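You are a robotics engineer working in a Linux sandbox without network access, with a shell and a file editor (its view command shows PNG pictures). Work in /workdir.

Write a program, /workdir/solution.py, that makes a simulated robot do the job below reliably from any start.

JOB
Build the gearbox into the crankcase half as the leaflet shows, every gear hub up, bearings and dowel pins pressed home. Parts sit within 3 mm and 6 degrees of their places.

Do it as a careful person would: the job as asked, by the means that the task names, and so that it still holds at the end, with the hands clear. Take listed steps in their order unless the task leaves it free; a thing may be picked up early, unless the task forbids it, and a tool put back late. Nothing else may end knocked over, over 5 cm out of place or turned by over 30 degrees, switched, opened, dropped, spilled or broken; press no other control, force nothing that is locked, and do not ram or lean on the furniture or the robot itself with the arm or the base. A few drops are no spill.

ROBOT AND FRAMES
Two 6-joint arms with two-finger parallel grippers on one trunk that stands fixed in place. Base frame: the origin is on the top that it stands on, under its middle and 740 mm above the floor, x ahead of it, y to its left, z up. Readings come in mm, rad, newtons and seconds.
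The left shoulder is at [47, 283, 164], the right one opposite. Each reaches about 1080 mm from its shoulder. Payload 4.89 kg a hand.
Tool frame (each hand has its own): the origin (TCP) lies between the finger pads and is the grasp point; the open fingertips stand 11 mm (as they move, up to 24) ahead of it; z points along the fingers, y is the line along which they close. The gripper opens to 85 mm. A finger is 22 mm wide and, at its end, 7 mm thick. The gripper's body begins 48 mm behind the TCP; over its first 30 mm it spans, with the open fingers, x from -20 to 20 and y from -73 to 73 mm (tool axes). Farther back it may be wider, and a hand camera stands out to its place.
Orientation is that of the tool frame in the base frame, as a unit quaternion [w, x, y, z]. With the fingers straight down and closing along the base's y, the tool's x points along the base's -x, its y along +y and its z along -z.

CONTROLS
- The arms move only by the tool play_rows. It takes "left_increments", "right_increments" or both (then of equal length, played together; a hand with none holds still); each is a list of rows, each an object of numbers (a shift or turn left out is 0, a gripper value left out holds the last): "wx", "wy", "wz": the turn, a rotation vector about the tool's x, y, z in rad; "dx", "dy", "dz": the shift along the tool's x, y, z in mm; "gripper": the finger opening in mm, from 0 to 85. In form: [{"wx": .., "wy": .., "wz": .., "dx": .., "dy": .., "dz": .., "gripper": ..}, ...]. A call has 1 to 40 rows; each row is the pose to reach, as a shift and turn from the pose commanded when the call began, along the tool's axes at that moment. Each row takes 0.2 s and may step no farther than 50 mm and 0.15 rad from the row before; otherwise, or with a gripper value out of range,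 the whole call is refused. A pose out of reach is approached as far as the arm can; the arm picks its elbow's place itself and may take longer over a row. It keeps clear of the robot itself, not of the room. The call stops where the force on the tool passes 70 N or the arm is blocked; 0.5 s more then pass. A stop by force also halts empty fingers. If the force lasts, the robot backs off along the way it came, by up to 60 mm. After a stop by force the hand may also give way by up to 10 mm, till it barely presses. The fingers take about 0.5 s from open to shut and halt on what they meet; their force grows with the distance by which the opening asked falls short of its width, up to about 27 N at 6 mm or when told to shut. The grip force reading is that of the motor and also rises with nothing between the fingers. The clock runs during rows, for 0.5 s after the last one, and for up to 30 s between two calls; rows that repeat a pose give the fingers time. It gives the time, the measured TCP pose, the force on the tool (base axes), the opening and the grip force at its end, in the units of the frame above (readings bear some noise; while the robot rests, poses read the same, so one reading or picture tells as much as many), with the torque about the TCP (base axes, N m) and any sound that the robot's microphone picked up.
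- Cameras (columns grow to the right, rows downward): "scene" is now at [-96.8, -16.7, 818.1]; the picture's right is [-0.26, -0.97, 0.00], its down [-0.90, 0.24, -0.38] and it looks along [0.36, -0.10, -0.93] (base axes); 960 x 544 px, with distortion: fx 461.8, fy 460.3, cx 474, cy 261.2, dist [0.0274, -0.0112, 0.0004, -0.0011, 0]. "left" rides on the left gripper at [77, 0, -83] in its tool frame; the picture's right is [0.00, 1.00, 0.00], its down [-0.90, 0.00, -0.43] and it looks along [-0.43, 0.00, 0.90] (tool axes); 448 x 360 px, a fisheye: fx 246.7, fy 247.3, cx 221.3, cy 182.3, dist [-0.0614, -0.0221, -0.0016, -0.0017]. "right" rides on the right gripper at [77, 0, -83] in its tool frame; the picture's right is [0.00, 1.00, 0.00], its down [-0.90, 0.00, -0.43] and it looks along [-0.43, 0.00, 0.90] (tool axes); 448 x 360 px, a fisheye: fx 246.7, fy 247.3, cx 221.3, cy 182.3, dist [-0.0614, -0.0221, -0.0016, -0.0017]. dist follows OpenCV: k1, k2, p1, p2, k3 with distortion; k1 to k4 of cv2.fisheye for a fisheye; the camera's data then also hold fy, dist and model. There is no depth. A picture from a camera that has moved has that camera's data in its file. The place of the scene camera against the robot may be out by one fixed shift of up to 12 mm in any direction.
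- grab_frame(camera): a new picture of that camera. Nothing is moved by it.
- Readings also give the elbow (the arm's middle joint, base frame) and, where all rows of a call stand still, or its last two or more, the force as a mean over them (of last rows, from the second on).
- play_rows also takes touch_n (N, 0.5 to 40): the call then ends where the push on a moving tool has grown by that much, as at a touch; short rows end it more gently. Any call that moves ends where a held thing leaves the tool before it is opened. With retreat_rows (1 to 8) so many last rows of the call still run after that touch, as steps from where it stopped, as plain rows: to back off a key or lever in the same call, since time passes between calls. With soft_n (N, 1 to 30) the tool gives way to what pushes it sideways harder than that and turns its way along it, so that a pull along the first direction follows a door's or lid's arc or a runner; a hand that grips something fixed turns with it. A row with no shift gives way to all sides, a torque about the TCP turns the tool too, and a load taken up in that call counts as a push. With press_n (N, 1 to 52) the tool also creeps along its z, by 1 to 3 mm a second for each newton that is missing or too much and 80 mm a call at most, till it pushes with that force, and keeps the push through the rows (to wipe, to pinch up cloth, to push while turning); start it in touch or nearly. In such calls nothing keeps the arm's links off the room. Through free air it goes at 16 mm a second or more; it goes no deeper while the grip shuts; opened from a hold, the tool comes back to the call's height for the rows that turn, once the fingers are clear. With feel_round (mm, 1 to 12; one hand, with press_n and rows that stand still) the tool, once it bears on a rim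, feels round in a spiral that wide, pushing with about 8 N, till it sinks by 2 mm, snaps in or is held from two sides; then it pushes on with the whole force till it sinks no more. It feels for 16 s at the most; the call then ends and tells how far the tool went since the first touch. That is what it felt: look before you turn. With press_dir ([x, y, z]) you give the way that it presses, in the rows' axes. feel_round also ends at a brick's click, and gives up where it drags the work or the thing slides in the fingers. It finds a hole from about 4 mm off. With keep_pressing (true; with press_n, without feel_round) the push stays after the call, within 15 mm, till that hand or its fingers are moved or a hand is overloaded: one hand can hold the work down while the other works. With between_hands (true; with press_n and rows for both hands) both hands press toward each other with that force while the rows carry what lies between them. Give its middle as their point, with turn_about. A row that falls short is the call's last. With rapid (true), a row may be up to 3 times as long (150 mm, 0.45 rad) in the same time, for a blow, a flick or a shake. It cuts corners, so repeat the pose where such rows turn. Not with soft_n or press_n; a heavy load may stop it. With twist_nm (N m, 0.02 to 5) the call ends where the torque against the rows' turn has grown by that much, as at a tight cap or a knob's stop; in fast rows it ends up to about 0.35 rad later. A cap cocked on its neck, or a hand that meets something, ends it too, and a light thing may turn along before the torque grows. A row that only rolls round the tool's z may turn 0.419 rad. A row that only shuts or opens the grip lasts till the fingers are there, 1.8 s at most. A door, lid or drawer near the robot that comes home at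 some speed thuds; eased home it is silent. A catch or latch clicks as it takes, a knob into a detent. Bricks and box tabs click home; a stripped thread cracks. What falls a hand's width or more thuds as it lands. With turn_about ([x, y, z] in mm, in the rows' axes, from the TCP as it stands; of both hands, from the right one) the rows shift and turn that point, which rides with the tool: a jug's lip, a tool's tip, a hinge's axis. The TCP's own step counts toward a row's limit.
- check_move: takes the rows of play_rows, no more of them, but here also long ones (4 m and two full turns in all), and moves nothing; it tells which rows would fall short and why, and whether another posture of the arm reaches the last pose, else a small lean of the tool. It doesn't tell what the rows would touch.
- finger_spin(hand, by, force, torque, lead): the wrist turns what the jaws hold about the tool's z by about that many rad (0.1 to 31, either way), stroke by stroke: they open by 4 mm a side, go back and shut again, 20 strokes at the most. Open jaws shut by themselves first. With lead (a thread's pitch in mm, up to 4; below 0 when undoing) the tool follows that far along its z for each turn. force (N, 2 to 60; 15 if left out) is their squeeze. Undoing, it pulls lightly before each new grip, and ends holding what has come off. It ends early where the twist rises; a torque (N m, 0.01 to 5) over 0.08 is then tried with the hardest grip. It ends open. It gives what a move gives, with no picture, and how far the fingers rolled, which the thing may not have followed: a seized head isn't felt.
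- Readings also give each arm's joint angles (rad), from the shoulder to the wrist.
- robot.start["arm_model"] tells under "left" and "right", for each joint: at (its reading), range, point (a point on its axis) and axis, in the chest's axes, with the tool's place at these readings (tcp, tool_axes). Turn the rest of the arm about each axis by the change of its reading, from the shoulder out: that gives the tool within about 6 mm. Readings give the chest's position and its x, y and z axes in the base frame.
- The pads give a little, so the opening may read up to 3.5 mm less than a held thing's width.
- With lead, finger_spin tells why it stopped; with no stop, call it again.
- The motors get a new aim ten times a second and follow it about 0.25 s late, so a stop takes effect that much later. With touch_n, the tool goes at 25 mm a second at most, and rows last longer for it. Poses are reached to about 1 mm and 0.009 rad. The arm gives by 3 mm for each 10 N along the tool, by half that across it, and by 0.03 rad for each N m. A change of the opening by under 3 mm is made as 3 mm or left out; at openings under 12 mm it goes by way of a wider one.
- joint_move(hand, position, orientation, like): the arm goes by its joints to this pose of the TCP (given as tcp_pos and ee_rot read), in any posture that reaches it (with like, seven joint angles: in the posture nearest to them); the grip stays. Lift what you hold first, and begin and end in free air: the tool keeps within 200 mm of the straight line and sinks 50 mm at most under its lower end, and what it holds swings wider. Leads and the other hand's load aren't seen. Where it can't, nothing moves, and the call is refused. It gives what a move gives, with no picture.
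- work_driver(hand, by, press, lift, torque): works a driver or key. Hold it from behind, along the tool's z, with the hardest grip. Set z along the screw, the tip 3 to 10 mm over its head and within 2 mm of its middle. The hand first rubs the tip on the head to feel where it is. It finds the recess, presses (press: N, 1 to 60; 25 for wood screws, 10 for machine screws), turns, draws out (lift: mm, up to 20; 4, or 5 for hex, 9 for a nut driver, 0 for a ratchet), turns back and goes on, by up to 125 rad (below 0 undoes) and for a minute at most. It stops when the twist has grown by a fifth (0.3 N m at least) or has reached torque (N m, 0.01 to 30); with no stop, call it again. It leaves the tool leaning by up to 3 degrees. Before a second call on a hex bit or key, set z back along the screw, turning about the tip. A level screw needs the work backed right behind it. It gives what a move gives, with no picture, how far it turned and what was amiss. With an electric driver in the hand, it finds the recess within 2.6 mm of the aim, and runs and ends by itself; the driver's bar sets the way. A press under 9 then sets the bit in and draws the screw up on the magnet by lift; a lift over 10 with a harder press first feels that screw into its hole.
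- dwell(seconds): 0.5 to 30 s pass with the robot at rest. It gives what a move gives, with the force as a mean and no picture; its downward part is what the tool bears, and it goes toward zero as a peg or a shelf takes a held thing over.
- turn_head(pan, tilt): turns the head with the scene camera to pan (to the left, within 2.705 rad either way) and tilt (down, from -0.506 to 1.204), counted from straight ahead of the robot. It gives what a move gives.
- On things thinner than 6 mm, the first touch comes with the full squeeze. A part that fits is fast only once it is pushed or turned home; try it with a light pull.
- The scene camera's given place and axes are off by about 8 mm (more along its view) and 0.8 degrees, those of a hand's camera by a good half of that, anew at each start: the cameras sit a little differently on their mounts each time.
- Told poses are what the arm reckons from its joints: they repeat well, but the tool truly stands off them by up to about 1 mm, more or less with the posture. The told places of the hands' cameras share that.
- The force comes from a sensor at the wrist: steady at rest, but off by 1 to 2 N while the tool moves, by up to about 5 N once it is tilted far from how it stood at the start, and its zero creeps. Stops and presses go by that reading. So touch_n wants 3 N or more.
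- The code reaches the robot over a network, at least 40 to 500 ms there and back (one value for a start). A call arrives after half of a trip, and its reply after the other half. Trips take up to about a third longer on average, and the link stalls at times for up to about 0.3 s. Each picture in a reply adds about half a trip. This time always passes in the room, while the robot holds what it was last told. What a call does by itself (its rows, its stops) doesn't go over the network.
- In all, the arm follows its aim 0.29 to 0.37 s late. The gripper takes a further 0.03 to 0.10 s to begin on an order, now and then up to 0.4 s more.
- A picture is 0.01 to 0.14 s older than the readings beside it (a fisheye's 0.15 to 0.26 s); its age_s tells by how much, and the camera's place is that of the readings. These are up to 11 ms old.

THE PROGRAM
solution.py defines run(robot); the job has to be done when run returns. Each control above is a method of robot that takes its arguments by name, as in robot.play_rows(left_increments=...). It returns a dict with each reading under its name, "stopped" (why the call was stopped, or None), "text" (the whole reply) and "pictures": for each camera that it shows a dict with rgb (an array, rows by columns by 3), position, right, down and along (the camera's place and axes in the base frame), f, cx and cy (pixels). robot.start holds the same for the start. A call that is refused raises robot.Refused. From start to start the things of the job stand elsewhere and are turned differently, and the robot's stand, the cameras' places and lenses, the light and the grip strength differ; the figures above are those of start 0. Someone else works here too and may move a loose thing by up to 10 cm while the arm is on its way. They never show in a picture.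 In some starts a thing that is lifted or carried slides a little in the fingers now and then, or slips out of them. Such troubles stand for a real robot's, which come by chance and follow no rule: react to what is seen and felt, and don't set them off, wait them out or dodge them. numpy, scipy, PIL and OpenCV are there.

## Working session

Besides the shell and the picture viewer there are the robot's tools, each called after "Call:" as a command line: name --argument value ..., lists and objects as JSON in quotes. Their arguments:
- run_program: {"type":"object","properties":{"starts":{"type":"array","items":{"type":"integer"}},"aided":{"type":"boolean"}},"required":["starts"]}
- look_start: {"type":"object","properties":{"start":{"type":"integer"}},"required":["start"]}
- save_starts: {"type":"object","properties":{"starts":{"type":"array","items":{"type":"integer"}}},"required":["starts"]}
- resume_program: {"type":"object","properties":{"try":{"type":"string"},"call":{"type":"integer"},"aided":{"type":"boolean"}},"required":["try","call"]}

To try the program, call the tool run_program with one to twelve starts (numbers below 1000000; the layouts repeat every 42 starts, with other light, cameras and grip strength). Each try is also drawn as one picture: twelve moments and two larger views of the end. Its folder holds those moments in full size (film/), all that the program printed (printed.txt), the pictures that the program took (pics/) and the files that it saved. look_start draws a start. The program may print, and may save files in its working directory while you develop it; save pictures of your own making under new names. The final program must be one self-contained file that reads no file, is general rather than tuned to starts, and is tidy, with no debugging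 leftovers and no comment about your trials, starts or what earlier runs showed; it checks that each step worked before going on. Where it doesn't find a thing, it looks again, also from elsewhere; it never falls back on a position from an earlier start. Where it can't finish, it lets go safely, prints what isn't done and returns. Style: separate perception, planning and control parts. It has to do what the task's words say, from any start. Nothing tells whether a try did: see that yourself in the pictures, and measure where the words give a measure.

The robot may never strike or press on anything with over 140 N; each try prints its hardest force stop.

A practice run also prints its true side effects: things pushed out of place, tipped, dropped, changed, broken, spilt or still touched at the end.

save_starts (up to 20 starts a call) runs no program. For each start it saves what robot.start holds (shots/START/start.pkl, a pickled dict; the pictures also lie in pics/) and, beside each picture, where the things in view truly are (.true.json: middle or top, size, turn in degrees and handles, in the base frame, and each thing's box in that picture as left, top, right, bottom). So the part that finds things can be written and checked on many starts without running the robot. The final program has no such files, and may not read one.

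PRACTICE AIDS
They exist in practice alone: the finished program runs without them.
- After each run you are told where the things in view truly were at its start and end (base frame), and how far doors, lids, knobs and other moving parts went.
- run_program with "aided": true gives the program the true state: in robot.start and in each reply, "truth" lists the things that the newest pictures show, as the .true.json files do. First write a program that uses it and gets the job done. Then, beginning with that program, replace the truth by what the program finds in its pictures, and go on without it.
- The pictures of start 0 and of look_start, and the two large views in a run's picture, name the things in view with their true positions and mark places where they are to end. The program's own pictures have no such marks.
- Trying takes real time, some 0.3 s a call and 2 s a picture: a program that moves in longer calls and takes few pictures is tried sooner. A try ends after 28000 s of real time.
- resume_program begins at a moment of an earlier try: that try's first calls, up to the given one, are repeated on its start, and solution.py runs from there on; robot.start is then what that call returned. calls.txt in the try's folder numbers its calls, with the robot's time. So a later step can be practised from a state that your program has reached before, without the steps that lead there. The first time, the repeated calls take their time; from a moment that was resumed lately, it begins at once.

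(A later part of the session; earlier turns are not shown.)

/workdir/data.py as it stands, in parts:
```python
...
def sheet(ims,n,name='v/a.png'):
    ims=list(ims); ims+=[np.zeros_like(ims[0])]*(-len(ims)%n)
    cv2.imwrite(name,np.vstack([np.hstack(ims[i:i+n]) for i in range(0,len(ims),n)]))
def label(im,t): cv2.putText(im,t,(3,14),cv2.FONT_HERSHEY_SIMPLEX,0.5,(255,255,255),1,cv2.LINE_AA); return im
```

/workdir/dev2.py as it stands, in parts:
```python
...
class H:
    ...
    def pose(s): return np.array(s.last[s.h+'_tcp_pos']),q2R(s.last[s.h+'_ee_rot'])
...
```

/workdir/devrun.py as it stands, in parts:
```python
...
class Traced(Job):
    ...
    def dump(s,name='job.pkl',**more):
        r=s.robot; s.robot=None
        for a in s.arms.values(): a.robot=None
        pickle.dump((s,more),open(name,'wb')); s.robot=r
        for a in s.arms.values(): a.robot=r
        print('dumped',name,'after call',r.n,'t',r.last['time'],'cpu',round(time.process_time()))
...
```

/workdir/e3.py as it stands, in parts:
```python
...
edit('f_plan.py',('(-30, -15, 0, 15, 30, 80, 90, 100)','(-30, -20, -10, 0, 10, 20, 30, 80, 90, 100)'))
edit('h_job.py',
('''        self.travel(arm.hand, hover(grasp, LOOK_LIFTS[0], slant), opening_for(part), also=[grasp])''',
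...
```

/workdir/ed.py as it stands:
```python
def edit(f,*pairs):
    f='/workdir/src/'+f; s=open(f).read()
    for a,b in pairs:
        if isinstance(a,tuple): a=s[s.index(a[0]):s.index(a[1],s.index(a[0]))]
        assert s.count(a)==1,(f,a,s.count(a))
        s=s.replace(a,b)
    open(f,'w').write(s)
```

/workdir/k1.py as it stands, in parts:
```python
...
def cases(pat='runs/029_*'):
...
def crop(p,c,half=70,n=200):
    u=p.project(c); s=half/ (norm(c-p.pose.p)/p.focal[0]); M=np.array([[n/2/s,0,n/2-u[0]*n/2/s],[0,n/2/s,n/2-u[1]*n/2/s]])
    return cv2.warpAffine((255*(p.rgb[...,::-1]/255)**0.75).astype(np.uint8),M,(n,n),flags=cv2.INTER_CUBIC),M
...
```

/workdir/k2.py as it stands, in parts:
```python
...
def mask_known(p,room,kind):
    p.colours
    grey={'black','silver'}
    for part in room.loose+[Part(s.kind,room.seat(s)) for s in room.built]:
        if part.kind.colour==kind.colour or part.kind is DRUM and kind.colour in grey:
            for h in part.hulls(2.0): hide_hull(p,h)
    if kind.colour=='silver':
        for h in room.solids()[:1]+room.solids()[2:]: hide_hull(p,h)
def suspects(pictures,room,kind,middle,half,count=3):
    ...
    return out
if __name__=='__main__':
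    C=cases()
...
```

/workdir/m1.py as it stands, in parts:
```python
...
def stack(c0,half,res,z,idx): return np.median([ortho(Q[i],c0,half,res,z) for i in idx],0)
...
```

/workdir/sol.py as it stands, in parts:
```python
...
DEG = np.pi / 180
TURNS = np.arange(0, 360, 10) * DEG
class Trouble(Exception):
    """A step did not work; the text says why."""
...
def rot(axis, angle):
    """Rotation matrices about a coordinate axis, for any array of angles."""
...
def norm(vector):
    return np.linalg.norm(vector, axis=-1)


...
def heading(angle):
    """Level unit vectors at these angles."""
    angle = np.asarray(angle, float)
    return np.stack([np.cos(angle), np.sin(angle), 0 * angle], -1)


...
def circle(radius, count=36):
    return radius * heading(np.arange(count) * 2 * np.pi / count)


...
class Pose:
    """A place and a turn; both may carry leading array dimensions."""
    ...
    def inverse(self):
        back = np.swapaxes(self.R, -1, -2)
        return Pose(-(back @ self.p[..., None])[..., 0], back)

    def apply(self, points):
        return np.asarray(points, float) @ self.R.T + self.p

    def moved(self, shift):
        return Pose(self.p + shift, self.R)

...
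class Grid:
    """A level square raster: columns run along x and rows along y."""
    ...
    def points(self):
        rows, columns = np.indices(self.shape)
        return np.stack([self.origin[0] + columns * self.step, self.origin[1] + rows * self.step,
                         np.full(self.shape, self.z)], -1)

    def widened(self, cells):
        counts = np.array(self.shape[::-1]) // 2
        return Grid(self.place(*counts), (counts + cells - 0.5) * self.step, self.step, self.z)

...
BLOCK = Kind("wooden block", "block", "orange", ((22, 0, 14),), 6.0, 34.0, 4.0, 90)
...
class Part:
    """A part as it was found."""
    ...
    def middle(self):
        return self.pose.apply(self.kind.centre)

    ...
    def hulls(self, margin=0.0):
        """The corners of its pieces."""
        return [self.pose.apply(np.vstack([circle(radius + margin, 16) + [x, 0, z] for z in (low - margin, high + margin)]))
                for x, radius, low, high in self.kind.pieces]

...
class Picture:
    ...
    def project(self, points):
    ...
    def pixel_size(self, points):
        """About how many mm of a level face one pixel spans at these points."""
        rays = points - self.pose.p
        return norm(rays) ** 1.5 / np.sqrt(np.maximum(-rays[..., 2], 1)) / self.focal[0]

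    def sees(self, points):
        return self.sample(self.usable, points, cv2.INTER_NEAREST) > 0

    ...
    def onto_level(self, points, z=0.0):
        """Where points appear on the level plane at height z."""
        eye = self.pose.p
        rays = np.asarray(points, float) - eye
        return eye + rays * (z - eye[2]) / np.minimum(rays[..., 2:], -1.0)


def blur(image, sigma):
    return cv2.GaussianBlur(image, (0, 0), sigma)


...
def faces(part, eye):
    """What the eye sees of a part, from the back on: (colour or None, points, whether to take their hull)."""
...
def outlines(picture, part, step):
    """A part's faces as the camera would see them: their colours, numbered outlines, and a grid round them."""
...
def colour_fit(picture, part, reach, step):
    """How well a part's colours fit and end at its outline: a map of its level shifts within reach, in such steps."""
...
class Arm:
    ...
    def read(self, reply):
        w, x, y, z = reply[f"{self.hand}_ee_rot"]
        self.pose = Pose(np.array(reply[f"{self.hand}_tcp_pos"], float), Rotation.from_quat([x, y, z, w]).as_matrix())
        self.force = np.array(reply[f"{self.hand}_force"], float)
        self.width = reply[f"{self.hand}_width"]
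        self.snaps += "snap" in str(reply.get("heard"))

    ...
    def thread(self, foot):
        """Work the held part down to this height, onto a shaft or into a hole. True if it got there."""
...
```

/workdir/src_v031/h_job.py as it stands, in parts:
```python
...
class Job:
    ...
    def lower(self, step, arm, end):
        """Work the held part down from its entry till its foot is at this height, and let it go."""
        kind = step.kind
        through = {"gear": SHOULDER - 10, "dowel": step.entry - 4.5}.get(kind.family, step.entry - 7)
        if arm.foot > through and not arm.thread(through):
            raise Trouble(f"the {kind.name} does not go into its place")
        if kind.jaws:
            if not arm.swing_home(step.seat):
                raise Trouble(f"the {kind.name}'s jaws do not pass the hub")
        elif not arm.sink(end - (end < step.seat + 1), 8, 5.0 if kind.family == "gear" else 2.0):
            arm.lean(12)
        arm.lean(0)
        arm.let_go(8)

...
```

View /workdir/v/a.png

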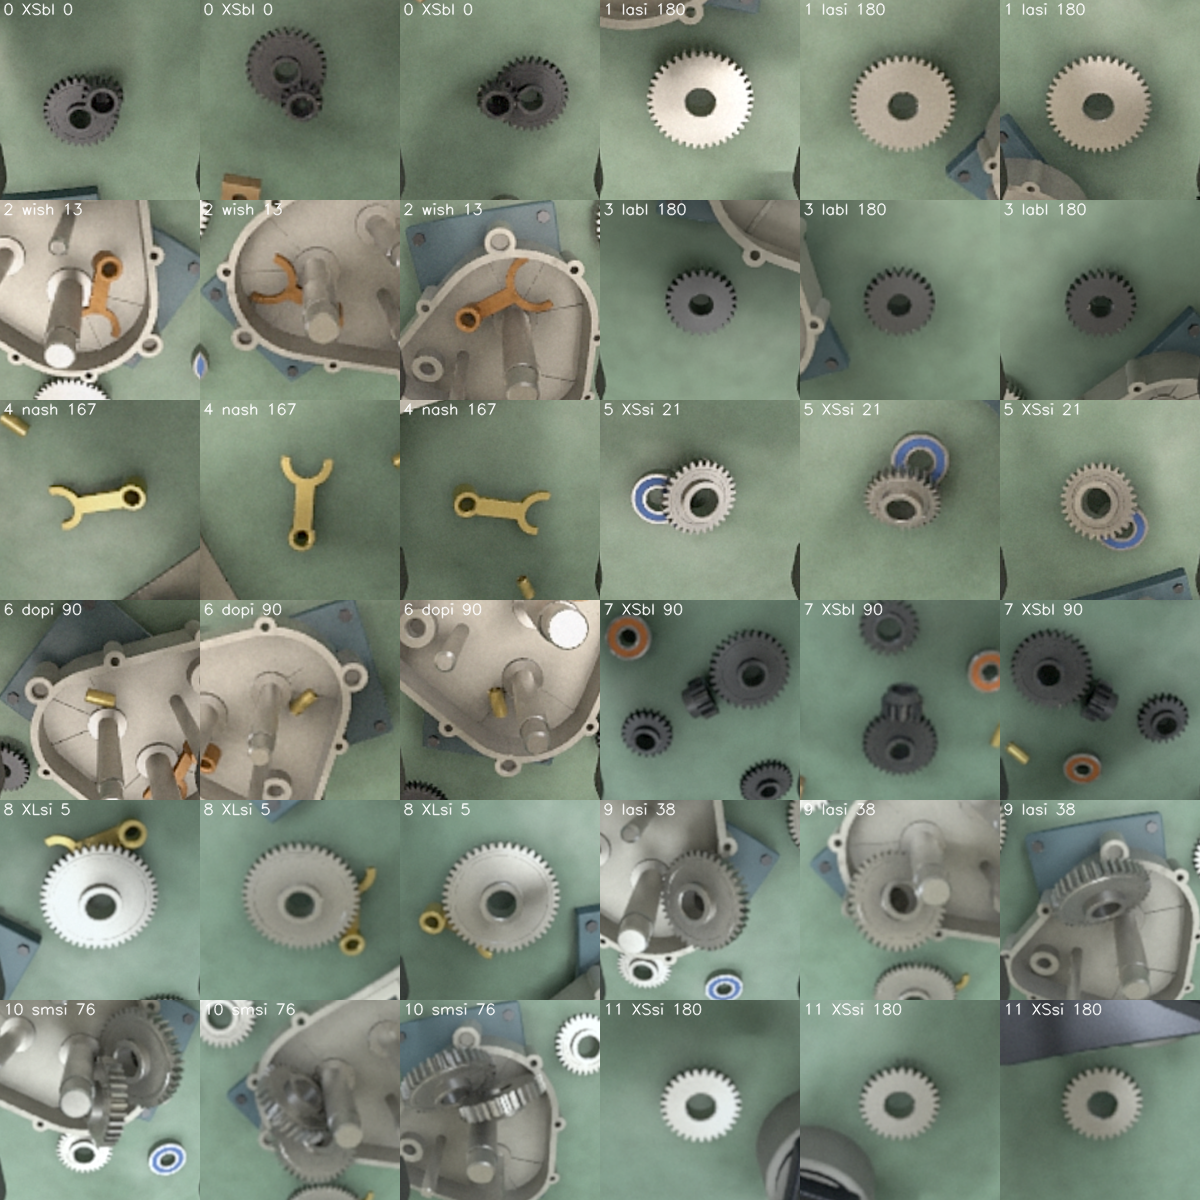

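```bash
cd /workdir && python - <<'E'
from ed import edit
edit('h_job.py',
('''        if arm.foot > through and not arm.thread(through):
            raise Trouble(f"the {kind.name} does not go into its place")
''','''        caught = step.entry - 3 if kind.family == "bearing" else through       # a cocked bearing is pressed straight
        if arm.foot > through and not arm.thread(through) and arm.foot > caught:
            raise Trouble(f"the {kind.name} does not go into its place")
'''))
E
python build.py
cat > k3.py <<'E'
from k2 import *
def match_views(pictures, part, reach, step):
    """The part, shifted any way within reach to where its colours fit best in all pictures."""
    heights = np.linspace(-1, 1, 2 * int(reach / step) + 1) * reach
    shifts = np.vstack([Grid((0, 0), reach, step, z).points() for z in heights])
    bottom = np.min(np.vstack(part.hulls())[:, 2])
    total = -0.05 * np.maximum(-bottom - shifts[..., 2] - 1, 0)
    for picture in pictures:
        fit = colour_fit(picture, part, 1.7 * reach, step)
        cells = (picture.onto_level(part.middle + shifts, part.middle[2]) - part.middle)[..., :2] / step + len(fit) // 2
        total = total + cv2.remap(fit, cells.astype(np.float32), None, cv2.INTER_LINEAR) / len(pictures)
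    best = np.unravel_index(np.argmax(total), total.shape)
    return replace(part, pose=part.pose.moved(shifts[best]), score=float(total[best]))
def sphere(count):
    z = 1 - 2 * (np.arange(count) + 0.5) / count
    return rot(2, np.arange(count) * 2.39996) @ rot(1, np.arccos(z))
def posed(kind, middle, R):
    return Part(kind, Pose(middle - R @ kind.centre, R), askew=True)
def polish(pictures, part, angles):
    kind = part.kind
    for angle, reach, step in angles:
        part = match_views(pictures, part, reach, step)
        for _ in range(3):
            tries = [match_views(pictures, posed(kind, part.middle, part.pose.R @ rot(axis, sign * angle * DEG)), reach, step)
                     for axis in range(2 + bool(kind.jaws)) for sign in (-1, 1)]
            best = max(tries, key=lambda each: each.score)
            if best.score <= part.score: break
            part = best
    return part
def locate(pictures, kind, point):
    attitudes = sphere(100)
    if kind.family in ('bearing','dowel'): attitudes = attitudes[:50]
    if kind.jaws:
        attitudes = (sphere(40)[:, None] @ rot(2, TURNS[::2])).reshape(-1, 3, 3)
    tries = sorted((match_views(pictures, posed(kind, point, R), 16, 2.0) for R in attitudes), key=lambda p: -p.score)
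    tries = sorted((polish(pictures, p, [(12, 5, 1.2)]) for p in tries[:6]), key=lambda p: -p.score)
    return sorted((polish(pictures, p, [(6, 3, 0.8), (3, 2, 0.7)]) for p in tries[:3]), key=lambda p: -p.score)
if __name__=='__main__':
    C=cases(); ims=[]; out={}
    for i in map(int,sys.argv[1:]):
        c=C[i]; hp=[p for p in c['pics'] if p.cam!='scene']
        if len(hp)<3: continue
        room=c['job'].room; room.loose=[p for p in room.loose if not(p.kind is BLOCK and p.pixel==1.0 and p.score==1.0)]
        t=np.array(c['truth']['centre'],float); t0=time.process_time()
        for p in hp: mask_known(p,room,c['kind'])
        s=suspects(hp,room,c['kind'],t+[20,-20,0],90); q=min(s,key=lambda e:norm(e[1]-t))[1]
        f=locate(hp,c['kind'],q); out[i]=f[0]
        print(i,short(c['kind']),c['truth']['tilt'],[(round(p.score,2),(p.middle-t).round().tolist(),round(np.arccos(p.pose.R[2,2].clip(-1,1))/DEG)) for p in f],round(time.process_time()-t0),flush=True)
        for p in hp:
            im,M=crop(p,t,55); 
            for paint,pts,hull in faces(f[0],p.pose.p):
                u=(p.project(f[0].pose.apply(pts))@M[:,:2].T+M[:,2]).astype(np.float32)
                if hull: u=cv2.convexHull(u)[:,0]
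                if paint: cv2.polylines(im,[np.round(u*16).astype(np.int32)],True,(0,0,255),1,cv2.LINE_AA,4)
            ims.append(label(im,str(i)))
    sheet(ims,6,'v/k%s.png'%sys.argv[1]); pickle.dump(out,open('k3_%s.pkl'%sys.argv[1],'wb'))
E
export OMP_NUM_THREADS=1; (python k3.py $(seq 0 17) > o1.txt 2>&1 &  python k3.py $(seq 18 34) > o2.txt 2>&1; wait); cat o1.txt o2.txt
```

```text
0 XSbl 0 [(0.55, [5.0, 4.0, -8.0], 164), (0.55, [5.0, 4.0, -8.0], 163), (0.55, [5.0, 4.0, -5.0], 147)] 2
1 lasi 180 [(0.75, [1.0, 0.0, 8.0], 3), (0.75, [2.0, 1.0, 9.0], 4), (0.74, [2.0, 1.0, 7.0], 4)] 6
2 wish 13 [(0.54, [1.0, 1.0, 2.0], 14), (0.45, [-0.0, 3.0, -10.0], 167), (0.41, [2.0, 5.0, -6.0], 140)] 12
3 labl 180 [(0.9, [1.0, 0.0, 6.0], 7), (0.9, [1.0, 0.0, 6.0], 5), (0.88, [1.0, 0.0, -0.0], 176)] 3
4 nash 167 [(0.58, [0.0, 3.0, 7.0], 2), (0.57, [1.0, 2.0, 8.0], 1), (0.56, [0.0, 3.0, 8.0], 5)] 14
5 XSsi 21 [(0.67, [1.0, 0.0, 1.0], 21), (0.67, [1.0, 0.0, 2.0], 22), (0.66, [1.0, 0.0, 2.0], 22)] 5
6 dopi 90 [(0.81, [2.0, 1.0, 0.0], 100), (0.81, [2.0, 1.0, 0.0], 99), (0.81, [1.0, 2.0, 0.0], 81)] 1
7 XSbl 90 [(0.91, [2.0, 2.0, -4.0], 177), (0.91, [1.0, 2.0, -4.0], 177), (0.9, [1.0, 2.0, -5.0], 178)] 2
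8 XLsi 5 [(0.81, [-1.0, -0.0, 2.0], 7), (0.8, [-0.0, -0.0, 2.0], 7), (0.8, [-0.0, 0.0, 2.0], 6)] 7
9 lasi 38 [(0.43, [77.0, -49.0, 9.0], 23), (0.42, [77.0, -48.0, 8.0], 23), (0.42, [77.0, -48.0, 8.0], 24)] 6
10 smsi 76 [(0.38, [95.0, -52.0, -1.0], 56), (0.37, [99.0, -52.0, -6.0], 62), (0.37, [95.0, -51.0, 9.0], 40)] 6
11 XSsi 180 [(0.71, [-2.0, -1.0, 8.0], 7), (0.7, [-1.0, 1.0, 10.0], 8), (0.7, [0.0, 0.0, 9.0], 8)] 5
12 XLsi 17 [(0.7, [-1.0, 1.0, 2.0], 19), (0.7, [-1.0, 0.0, 2.0], 20), (0.7, [-1.0, 0.0, 2.0], 20)] 7
14 wish 21 [(0.61, [-0.0, 0.0, 2.0], 22), (0.6, [-0.0, 0.0, 2.0], 23), (0.58, [-1.0, 0.0, 2.0], 20)] 15
15 labl 156 [(0.22, [-10.0, -22.0, 8.0], 174), (0.21, [-10.0, -20.0, 3.0], 166), (0.21, [-10.0, -21.0, 4.0], 165)] 3
16 XSsi 180 [(0.68, [0.0, 0.0, 8.0], 6), (0.68, [0.0, 0.0, 7.0], 6), (0.67, [0.0, 0.0, 8.0], 8)] 5
17 shdr 107 [(0.32, [4.0, 4.0, -21.0], 63), (0.32, [3.0, 4.0, -21.0], 65), (0.31, [4.0, 5.0, -21.0], 66)] 6
18 XLsi 4 [(0.82, [2.0, 0.0, 1.0], 4), (0.81, [2.0, -0.0, 2.0], 3), (0.81, [2.0, 0.0, 1.0], 2)] 7
19 wish 167 [(0.59, [1.0, -2.0, 12.0], 8), (0.56, [0.0, -1.0, 11.0], 7), (0.48, [-2.0, -2.0, 16.0], 27)] 12
20 labl 125 [(0.45, [-1.0, 1.0, -9.0], 24), (0.45, [-1.0, -2.0, -15.0], 152), (0.45, [-1.0, 1.0, -10.0], 29)] 3
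21 smsi 15 [(0.71, [-0.0, 1.0, 4.0], 3), (0.7, [-1.0, 0.0, 4.0], 4), (0.7, [-1.0, 1.0, 5.0], 4)] 6
22 XLbl 22 [(0.33, [-1.0, 1.0, 1.0], 23), (0.33, [-2.0, 4.0, 5.0], 142), (0.33, [1.0, 4.0, -5.0], 157)] 3
23 XSsi 0 [(0.46, [1.0, -2.0, 3.0], 20), (0.45, [1.0, -1.0, 3.0], 19), (0.43, [2.0, -1.0, 3.0], 21)] 5
24 laba 19 [(0.52, [2.0, 1.0, 0.0], 19), (0.52, [2.0, 1.0, 0.0], 21), (0.52, [2.0, 0.0, 0.0], 21)] 4
25 dopi 90 [(0.47, [1.0, 1.0, 1.0], 68), (0.47, [1.0, -0.0, 2.0], 68), (0.45, [1.0, 0.0, -0.0], 51)] 1
26 XSbl 90 [(0.27, [5.0, -8.0, 19.0], 124), (0.26, [-4.0, -2.0, -12.0], 21), (0.25, [-3.0, 0.0, -10.0], 8)] 2
28 lasi 180 [(0.74, [0.0, -2.0, 10.0], 4), (0.74, [-0.0, -3.0, 10.0], 6), (0.74, [-0.0, -3.0, 9.0], 7)] 7
29 wish 90 [(0.5, [-1.0, -1.0, 5.0], 91), (0.41, [-0.0, -10.0, 16.0], 106), (0.38, [-1.0, -2.0, 8.0], 100)] 12
30 XSsi 23 [(0.65, [-1.0, -1.0, 2.0], 29), (0.65, [-2.0, -1.0, 3.0], 31), (0.65, [-1.0, -1.0, 2.0], 28)] 5
31 laba 90 [(0.21, [1.0, -2.0, -0.0], 92), (0.21, [0.0, -0.0, -0.0], 87), (0.21, [0.0, -2.0, -0.0], 91)] 4
32 lasi 180 [(0.73, [-0.0, -1.0, 9.0], 4), (0.72, [0.0, -1.0, 8.0], 6), (0.7, [-1.0, -0.0, 4.0], 175)] 7
33 labl 0 [(0.44, [-1.0, -1.0, -3.0], 6), (0.44, [-1.0, -1.0, -10.0], 174), (0.44, [-1.0, -1.0, -10.0], 174)] 4
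34 smsi 0 [(0.42, [28.0, -19.0, -16.0], 40), (0.42, [27.0, -19.0, -16.0], 39), (0.42, [28.0, -18.0, -17.0], 40)] 6
```

View /workdir/v/k0.png

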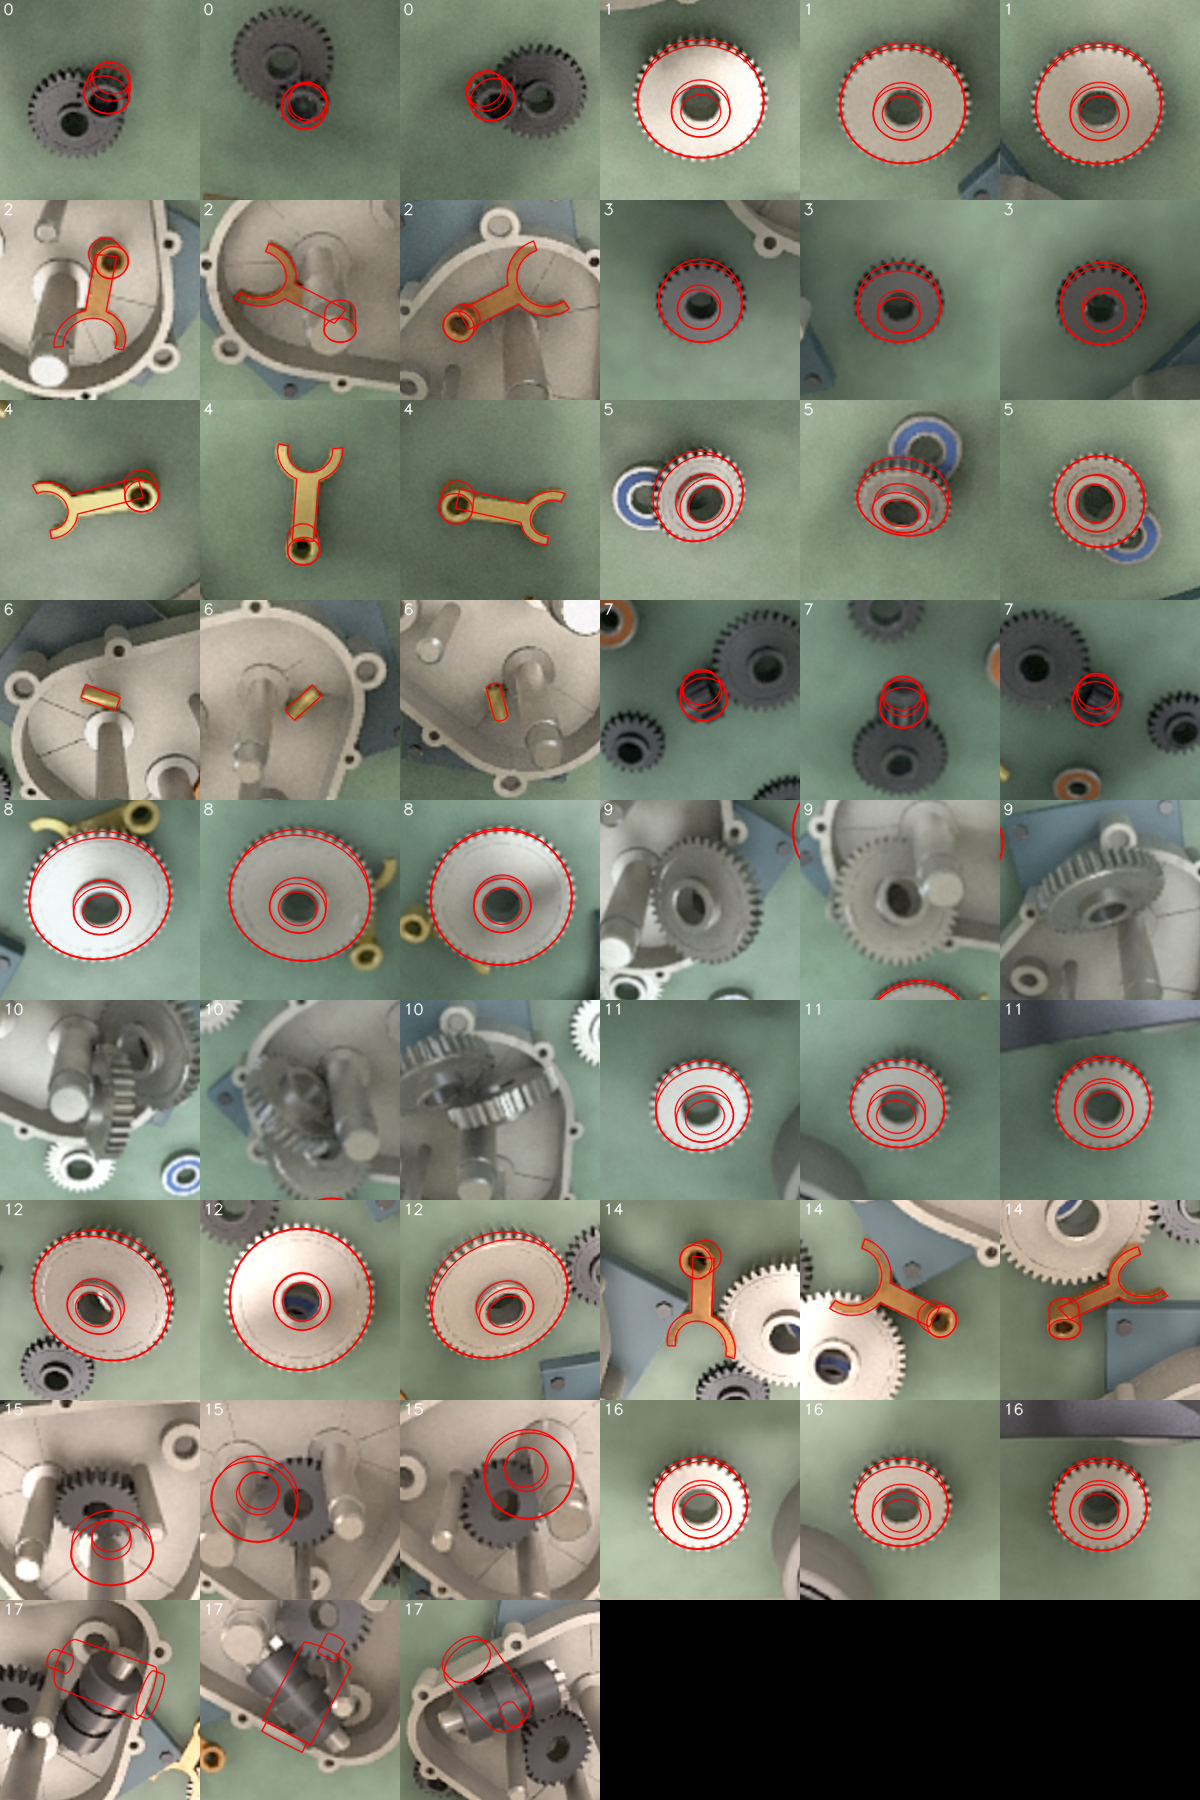

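View /workdir/v/k18.png

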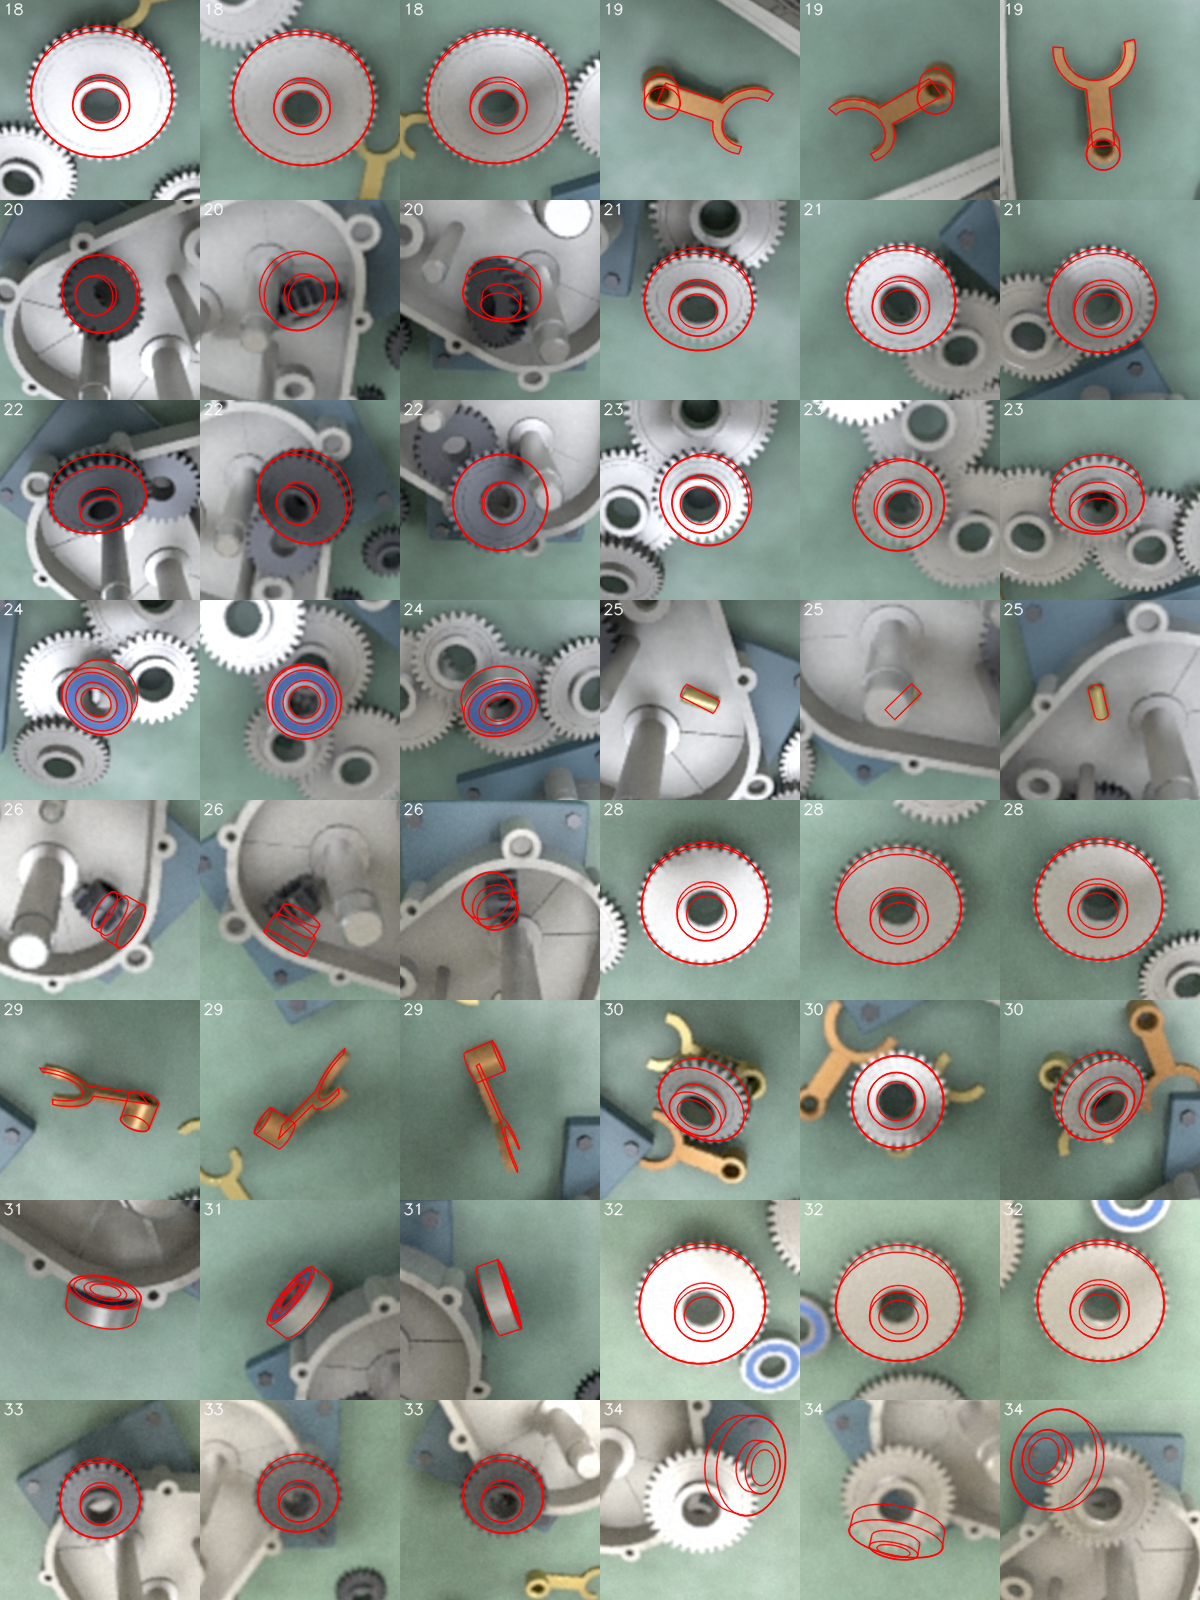

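```bash
cd /workdir && cat > k3.py <<'E'
from k2 import *
import os
WC,WE,WT=map(float,os.environ.get('W','1 1 1').split())
def grain(image, sigma):
    """The doubled direction of an image's edges, weighed by their squared strength, and that strength."""
    gx, gy = (cv2.Sobel(image, -1, *way, ksize=3, scale=0.125).reshape(image.shape[:2] + (-1,)) for way in ((1, 0), (0, 1)))
    return blur(np.stack([(gx * gx - gy * gy).sum(2), (2 * gx * gy).sum(2), (gx * gx + gy * gy).sum(2)], -1), sigma)
def edge_map(picture, middle, half, step):
    fine = 2 if step > 1.4 else 1
    grid = Grid(middle, half, step / fine, middle[2])
def edge_fit(picture, part, reach, step):
    paints, shapes, grid = outlines(picture, part, step)
    masks = grid.paint(shapes, len(paints))
    pattern = grain(np.stack(masks, -1), 0.5)
    pattern = pattern[..., :2] / (pattern[..., 2:] + 0.05)
    points = grid.widened(int(reach / step) + 1).points()
    seen = picture.sees(points).astype(np.float32)
    if not hasattr(picture, 'grains'):
        g = grain(picture.shades * np.float32([1, 0.5, 0.5]), 0.8)
        picture.grains = g[..., :2] / (g[..., 2:] + 0.03 ** 2)
    px = picture.project(points).astype(np.float32)
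    found = cv2.remap(blur(picture.grains, 0.4 * step / picture.pixel_size(part.middle)), px, None, cv2.INTER_LINEAR)
    # turn the directions from the picture's axes into the grid's
    h, w = len(px) // 2, px.shape[1] // 2
    J = np.stack([px[h, w + 1] - px[h, w], px[h + 1, w] - px[h, w]])
    angle = np.angle((found[..., 0] + 1j * found[..., 1])) / 2
    g = np.stack([np.cos(angle), np.sin(angle)], -1) @ J.T
    g = (g[..., 0] + 1j * g[..., 1]) ** 2
    g = g / np.abs(g) * norm(found) * seen
    found = np.stack([g.real, g.imag], -1).astype(np.float32)
    weight = norm(pattern).astype(np.float32)
    visible = cv2.matchTemplate(seen, weight, cv2.TM_CCORR)
    return cv2.matchTemplate(found, pattern.astype(np.float32), cv2.TM_CCORR) / np.maximum(visible, 0.7 * weight.sum())
def match_views(pictures, part, reach, step):
    heights = np.linspace(-1, 1, 2 * int(reach / step) + 1) * reach
    shifts = np.vstack([Grid((0, 0), reach, step, z).points() for z in heights])
    bottom = np.min(np.vstack(part.hulls())[:, 2])
    total = -0.05 * np.maximum(-bottom - shifts[..., 2] - 1, 0)
    for picture in pictures:
        fit = WC * colour_fit(picture, part, 1.7 * reach, step) + WE * edge_fit(picture, part, 1.7 * reach, step)
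        cells = (picture.onto_level(part.middle + shifts, part.middle[2]) - part.middle)[..., :2] / step + len(fit) // 2
        total = total + cv2.remap(fit, cells.astype(np.float32), None, cv2.INTER_LINEAR) / len(pictures)
    best = np.unravel_index(np.argmax(total), total.shape)
    return replace(part, pose=part.pose.moved(shifts[best]), score=float(total[best]))
def sphere(count):
    z = 1 - 2 * (np.arange(count) + 0.5) / count
    return rot(2, np.arange(count) * 2.39996) @ rot(1, np.arccos(z))
def posed(kind, middle, R):
    return Part(kind, Pose(middle - R @ kind.centre, R), askew=True)
def polish(pictures, part, angles):
    kind = part.kind
    for angle, reach, step in angles:
        part = match_views(pictures, part, reach, step)
        for _ in range(3):
            tries = [match_views(pictures, posed(kind, part.middle, part.pose.R @ rot(axis, sign * angle * DEG)), reach, step)
                     for axis in range(2 + bool(kind.jaws)) for sign in (-1, 1)]
            best = max(tries, key=lambda each: each.score)
            if best.score <= part.score: break
            part = best
    return part
def flipped(part):
    level = 2.0 if part.kind.jaws else 5.0 if part.kind.family == 'gear' else part.kind.height / 2
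    return replace(part, pose=part.pose @ Pose(2 * level * UP, rot(0, np.pi)))
def locate(pictures, kind, point):
    attitudes = sphere(100)
    if kind.family in ('bearing','dowel'): attitudes = attitudes[:50]
    if kind.jaws:
        attitudes = (sphere(40)[:, None] @ rot(2, TURNS[::2])).reshape(-1, 3, 3)
    tries = sorted((match_views(pictures, posed(kind, point, R), 16, 2.0) for R in attitudes), key=lambda p: -p.score)
    tries = sorted((polish(pictures, p, [(12, 5, 1.2)]) for p in tries[:6]), key=lambda p: -p.score)
    return sorted((polish(pictures, p, [(6, 4, 0.8), (3, 2, 0.7)]) for q in tries[:2] for p in (q, flipped(q))), key=lambda p: -p.score)
def draw(p,f,t):
    im,M=crop(p,t,55,150)
    for paint,pts,hull in faces(f,p.pose.p):
        u=(p.project(f.pose.apply(pts))@M[:,:2].T+M[:,2]).astype(np.float32)
        if hull: u=cv2.convexHull(u)[:,0]
        if paint: cv2.polylines(im,[np.round(u*16).astype(np.int32)],True,(0,0,255),1,cv2.LINE_AA,4)
    return im
if __name__=='__main__':
    C=cases(); ims=[]; out={}
    for i in map(int,sys.argv[1:]):
        c=C[i]; hp=[p for p in c['pics'] if p.cam!='scene']
        if len(hp)<3: continue
        room=c['job'].room; room.loose=[p for p in room.loose if not(p.kind is BLOCK and p.pixel==1.0 and p.score==1.0)]
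        t=np.array(c['truth']['centre'],float); t0=time.process_time()
        f=locate(hp,c['kind'],t+[6,-6,6]); out[i]=f[0]
        tl=np.arccos(f[0].pose.R[2,2].clip(-1,1))/DEG; sym=c['kind'].family in('bearing','dowel')
        ok=min(abs(tl-c['truth']['tilt']),abs(180-tl-c['truth']['tilt']) if sym else 999)<12 and norm((f[0].middle-t)[:2])<4
        print(i,short(c['kind']),c['truth']['tilt'],'ok ' if ok else 'BAD',' '.join(f"{p.score:.2f}{(p.middle-t).round().astype(int).tolist()}{round(np.arccos(p.pose.R[2,2].clip(-1,1))/DEG)}".replace(' ','') for p in f[:3]),round(time.process_time()-t0),flush=True)
        ims+=[label(draw(p,f[0],t),str(i)) for p in hp]
    sheet(ims,9,'v/k%s.png'%sys.argv[1]); pickle.dump(out,open('k3_%s.pkl'%sys.argv[1],'wb'))
E
cat > kk.sh <<'E'
export OMP_NUM_THREADS=1; (python ${1:-k3.py} $(seq 0 17) > o1.txt 2>&1 &  python ${1:-k3.py} $(seq 18 34) > o2.txt 2>&1; wait); cat o1.txt o2.txt
E
bash kk.sh
```

```text
0 XSbl 0 ok  0.81[3,2,-2]10 0.81[3,2,0]13 0.80[3,4,-6]153 6
1 lasi 180 BAD 0.64[1,-2,4]4 0.64[1,-1,2]6 0.59[2,0,5]173 12
2 wish 13 ok  1.08[1,0,0]11 1.08[2,1,0]14 0.95[1,2,-8]166 32
3 labl 180 BAD 1.01[1,0,5]6 1.01[1,0,5]0 1.00[0,0,-1]176 8
4 nash 167 ok  1.40[2,2,1]167 1.40[1,2,1]170 1.30[1,2,8]1 30
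5 XSsi 21 ok  0.79[1,0,2]20 0.79[1,0,0]20 0.66[1,2,0]145 11
6 dopi 90 ok  1.40[1,2,0]90 1.40[1,2,0]90 1.40[1,2,0]85 4
7 XSbl 90 BAD 0.98[2,2,-3]168 0.97[2,2,-3]165 0.92[1,2,1]6 6
8 XLsi 5 ok  0.90[-1,0,2]7 0.89[0,-1,1]6 0.79[-1,-1,0]179 14
9 lasi 38 BAD 0.39[6,-26,6]37 0.39[6,-26,6]39 0.37[10,-25,-6]130 11
10 smsi 76 BAD 0.39[-17,9,9]126 0.38[-24,8,11]60 0.37[-24,8,13]58 10
11 XSsi 180 BAD 0.80[0,0,8]8 0.80[0,-1,5]173 0.79[-2,1,8]7 10
12 XLsi 17 ok  0.70[-1,0,2]21 0.69[-1,1,2]22 0.47[0,0,0]155 15
14 wish 21 ok  1.33[-1,0,1]22 1.32[0,0,1]24 1.08[1,-2,-6]160 32
15 labl 156 BAD 0.40[-1,0,-2]4 0.40[7,-8,-16]145 0.38[4,-5,-9]36 8
16 XSsi 180 BAD 0.64[1,0,7]7 0.64[1,0,6]10 0.59[-1,2,5]174 10
17 shdr 107 ok  0.58[-1,1,0]104 0.57[-1,0,1]104 0.28[-6,-6,0]91 12
18 XLsi 4 ok  0.78[3,0,-1]2 0.76[2,0,0]4 0.65[1,1,-2]178 13
19 wish 167 ok  1.47[1,1,2]168 1.46[1,1,1]169 1.27[1,-1,9]4 29
20 labl 125 BAD 0.74[-2,0,-9]147 0.74[-2,1,-9]147 0.70[2,1,-3]35 9
21 smsi 15 ok  0.73[-1,0,-1]4 0.72[0,0,1]14 0.50[1,1,0]164 13
22 XLbl 22 ok  0.51[1,1,-2]17 0.48[0,2,-2]17 0.37[2,4,-8]169 8
23 XSsi 0 ok  0.49[1,0,0]2 0.49[1,0,-1]3 0.36[2,0,1]175 11
24 laba 19 ok  1.30[2,1,0]21 1.30[2,1,0]159 1.29[2,1,0]19 8
25 dopi 90 BAD 0.93[1,1,1]77 0.93[1,1,1]103 0.92[2,0,2]80 3
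26 XSbl 90 BAD 0.63[-1,0,-6]6 0.63[-1,0,-6]6 0.60[0,0,-11]174 5
28 lasi 180 BAD 0.72[0,-3,8]7 0.71[0,-2,5]176 0.71[0,-3,8]4 13
29 wish 90 ok  1.06[-1,0,4]89 0.79[1,-10,15]106 0.73[10,4,7]92 27
30 XSsi 23 ok  0.83[-1,-1,2]29 0.82[-1,-1,2]27 0.63[1,-3,0]145 10
31 laba 90 ok  0.81[0,-1,0]88 0.81[0,-1,0]92 0.80[0,-1,0]89 5
32 lasi 180 BAD 0.78[1,-1,8]4 0.78[1,-1,7]5 0.77[-1,0,4]175 13
33 labl 0 ok  0.70[-1,-1,-4]6 0.69[-1,-1,-4]7 0.55[-1,-1,-12]174 8
34 smsi 0 ok  0.63[-1,-1,0]3 0.63[-1,-2,0]3 0.50[0,-2,-1]171 11
```

```bash
cd /workdir && python - <<'E'
s=open('k3.py').read()
a=s.index('def grain('); b=s.index('def sphere(')
new='''EPS=float(os.environ.get('EPS',0.03))
def grain(picture):
    """The doubled direction of the edges at each pixel, as a vector that is the longer the plainer they are."""
    if not hasattr(picture,'grains'):
        shades = picture.shades * np.float32([1, 0.5, 0.5])
        gx, gy = (cv2.Sobel(shades, -1, *way, scale=0.125) for way in ((1, 0), (0, 1)))
        sums = blur(np.stack([gx * gx - gy * gy, 2 * gx * gy, gx * gx + gy * gy], -1).sum(2), 0.8)
        picture.grains = -sums[..., :2] / (sums[..., 2:] + EPS ** 2) * picture.usable[..., None]
    return picture.grains
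def blade(kind):
    outer = kind.jaws + 5.3
    arc = lambda size, first, last: size * heading(np.linspace(first, last, 8)) + [FORK_REACH, 0, 0]
    half = np.vstack([np.linspace([8, 6, 0], [30, 6, 0], 8), arc(outer, np.pi - np.arcsin(6 / outer), 80 * DEG), arc(kind.jaws, 80 * DEG, np.pi)])
    return np.vstack([half, half[::-1] @ MIRROR])
def edges(part, eye):
    """Short strokes along a part's edges and teeth that the eye can see: their middles and their directions."""
    kind, eye = part.kind, part.pose.inverse().apply(eye)
    ring = circle(1.0, 28)
    across = np.cross(UP, eye) / np.hypot(*eye[:2])
    end = kind.height * (eye[2] > kind.height / 2)
    strokes = [(kind.bore * ring + end * UP, np.cross(UP, ring))] * bool(kind.bore)
    for radius, low, high in kind.slices:
        if kind.family == "gear" and low == 0:
            strokes += [((radius - 1.2) * ring + z * UP, ring) for z in (low, high)]
            strokes += [(radius * ring + z * UP, UP + 0 * ring) for z in (3, 7)]
        else:
            strokes += [(radius * ring + z * UP, np.cross(UP, ring)) for z in (low, high)]
        heights = np.arange(low + 1, high, 2.5)[:, None]
        strokes += [(side * radius * across + heights * UP, UP + 0 * heights) for side in (-1, 1)]
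    if kind.jaws:
        outline = blade(kind)
        strokes += [(outline + z * UP, np.gradient(outline, axis=0) / 3) for z in [FORK_BLADE * (eye[2] > 2)]]
    points, ways = (np.vstack(each) for each in zip(*strokes))
    rays = (eye - points) / norm(eye - points)[:, None]
    ahead = points + rays * np.array([1.5, 4, 8, 14, 22])[:, None, None]
    inside = [(np.hypot(ahead[..., 0], ahead[..., 1]) < radius - 0.3) & (np.abs(ahead[..., 2] - (low + high) / 2) < (high - low) / 2 - 0.05)
              for radius, low, high in kind.slices]
    seen = ~np.any(inside, axis=(0, 1))
    return part.pose.apply(points[seen]), ways[seen] @ part.pose.R.T
def edge_fit(picture, part, shifts, step):
    points, ways = edges(part, picture.pose.p)
    pixels = picture.project(points)
    x, y = (picture.project(points + ways) - pixels).T
    pattern = np.stack([x * x - y * y, 2 * x * y], -1) / (np.hypot(x, y)[:, None] + 1e-6)
    offsets = picture.project(part.middle + shifts) - picture.project(part.middle)
    key=('g',step)
    if key not in picture.__dict__: picture.__dict__[key]=blur(grain(picture), 0.4 * step / picture.pixel_size(part.middle))
    found = cv2.remap(picture.__dict__[key], (offsets.reshape(-1, 1, 2) + pixels).astype(np.float32), None, cv2.INTER_LINEAR)
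    return (found.reshape(len(found), -1) @ pattern.ravel().astype(np.float32) / norm(pattern).sum()).reshape(shifts.shape[:2])
def match_views(pictures, part, reach, step):
    heights = np.linspace(-1, 1, 2 * int(reach / step) + 1) * reach
    shifts = np.vstack([Grid((0, 0), reach, step, z).points() for z in heights])
    bottom = np.min(np.vstack(part.hulls())[:, 2])
    total = -0.05 * np.maximum(-bottom - shifts[..., 2] - 1, 0)
    for picture in pictures:
        total = total + WE * edge_fit(picture, part, shifts, step) / len(pictures)
        if not WC: continue
        fit = WC * colour_fit(picture, part, 1.7 * reach, step)
        cells = (picture.onto_level(part.middle + shifts, part.middle[2]) - part.middle)[..., :2] / step + len(fit) // 2
        total = total + cv2.remap(fit, cells.astype(np.float32), None, cv2.INTER_LINEAR) / len(pictures)
    best = np.unravel_index(np.argmax(total), total.shape)
    return replace(part, pose=part.pose.moved(shifts[best]), score=float(total[best]))
'''
s=s[:a]+new+s[b:]
s=s.replace("posed(kind, point, R), 16, 2.0)","posed(kind, point, R), 15, 2.5)")
open('k3.py','w').write(s)
E
W="0.5 1 1" bash kk.sh
```

```text
0 XSbl 0 ok  0.66[3,2,1]10 0.66[2,2,0]9 0.53[2,0,-5]169 7
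1 lasi 180 ok  0.84[2,1,1]176 0.82[2,1,1]176 0.64[2,0,6]1 11
2 wish 13 ok  0.83[1,0,1]14 0.82[1,1,0]11 0.78[2,2,-7]166 39
3 labl 180 ok  0.89[1,-1,-1]177 0.89[1,0,-1]179 0.78[1,0,4]1 8
4 nash 167 ok  1.10[2,2,1]167 1.08[2,2,1]169 1.00[1,3,8]1 36
5 XSsi 21 ok  0.91[2,0,0]18 0.91[1,0,0]19 0.71[2,0,-2]167 12
6 dopi 90 ok  0.89[2,2,0]87 0.89[2,2,0]89 0.89[2,2,0]93 3
7 XSbl 90 ok  0.83[-1,2,1]92 0.83[0,2,1]92 0.48[6,3,0]91 8
8 XLsi 5 ok  0.90[-1,0,1]6 0.90[0,0,1]6 0.79[-1,-1,-1]178 13
9 lasi 38 ok  0.54[-1,0,1]38 0.53[-1,-1,1]39 0.43[-2,-1,1]150 12
10 smsi 76 ok  0.31[-1,0,0]79 0.23[-12,-19,15]128 0.23[-15,-27,4]55 10
11 XSsi 180 ok  0.71[-1,0,2]176 0.68[-2,0,2]176 0.57[-1,0,5]5 10
12 XLsi 17 ok  0.92[0,0,1]17 0.92[-1,0,1]17 0.69[0,0,-3]163 12
14 wish 21 ok  1.03[0,0,1]22 1.03[0,0,1]20 0.90[2,-1,-6]162 39
15 labl 156 BAD 0.49[-1,0,0]169 0.46[0,2,1]154 0.39[-2,1,2]18 8
16 XSsi 180 ok  0.77[0,1,2]175 0.77[0,1,2]175 0.63[0,1,6]3 9
17 shdr 107 ok  0.53[-1,0,1]104 0.53[-1,0,2]104 0.31[-6,-2,0]73 12
18 XLsi 4 ok  0.91[1,0,1]4 0.90[2,0,0]2 0.82[2,0,-3]178 11
19 wish 167 ok  1.13[1,1,2]167 1.13[0,1,2]167 1.02[1,-1,8]1 38
20 labl 125 ok  0.64[1,0,0]127 0.62[1,1,1]127 0.42[6,0,3]56 8
21 smsi 15 ok  0.85[0,0,1]13 0.85[0,0,1]13 0.72[0,1,-2]177 11
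22 XLbl 22 ok  0.71[1,1,0]24 0.70[1,1,0]23 0.56[0,0,-2]166 9
23 XSsi 0 ok  0.74[1,0,0]2 0.72[1,0,0]3 0.63[3,1,-3]172 10
24 laba 19 ok  0.94[1,0,0]21 0.94[1,0,0]159 0.93[1,0,0]21 6
25 dopi 90 ok  0.67[1,1,0]94 0.66[1,1,0]94 0.66[1,1,0]86 3
26 XSbl 90 ok  0.58[-1,-1,0]93 0.58[-1,-2,0]94 0.39[-8,-2,-3]86 6
28 lasi 180 ok  0.78[-1,-1,3]176 0.77[0,-2,2]179 0.58[-1,-3,7]4 12
29 wish 90 ok  0.88[-1,-1,3]89 0.86[0,-1,3]88 0.44[13,6,11]86 38
30 XSsi 23 ok  0.86[-1,-1,0]22 0.85[0,-1,0]23 0.69[0,-1,-1]155 13
31 laba 90 ok  0.68[0,-1,1]90 0.68[0,-1,1]90 0.68[0,-1,1]91 5
32 lasi 180 ok  0.75[-1,-1,1]177 0.75[0,-1,2]178 0.56[0,-1,5]2 11
33 labl 0 ok  0.67[-2,-1,-2]6 0.66[-1,-1,-2]6 0.50[-2,-1,-8]176 8
34 smsi 0 ok  0.69[-1,-1,0]2 0.69[-1,-1,-1]3 0.62[-2,0,-3]174 12
```

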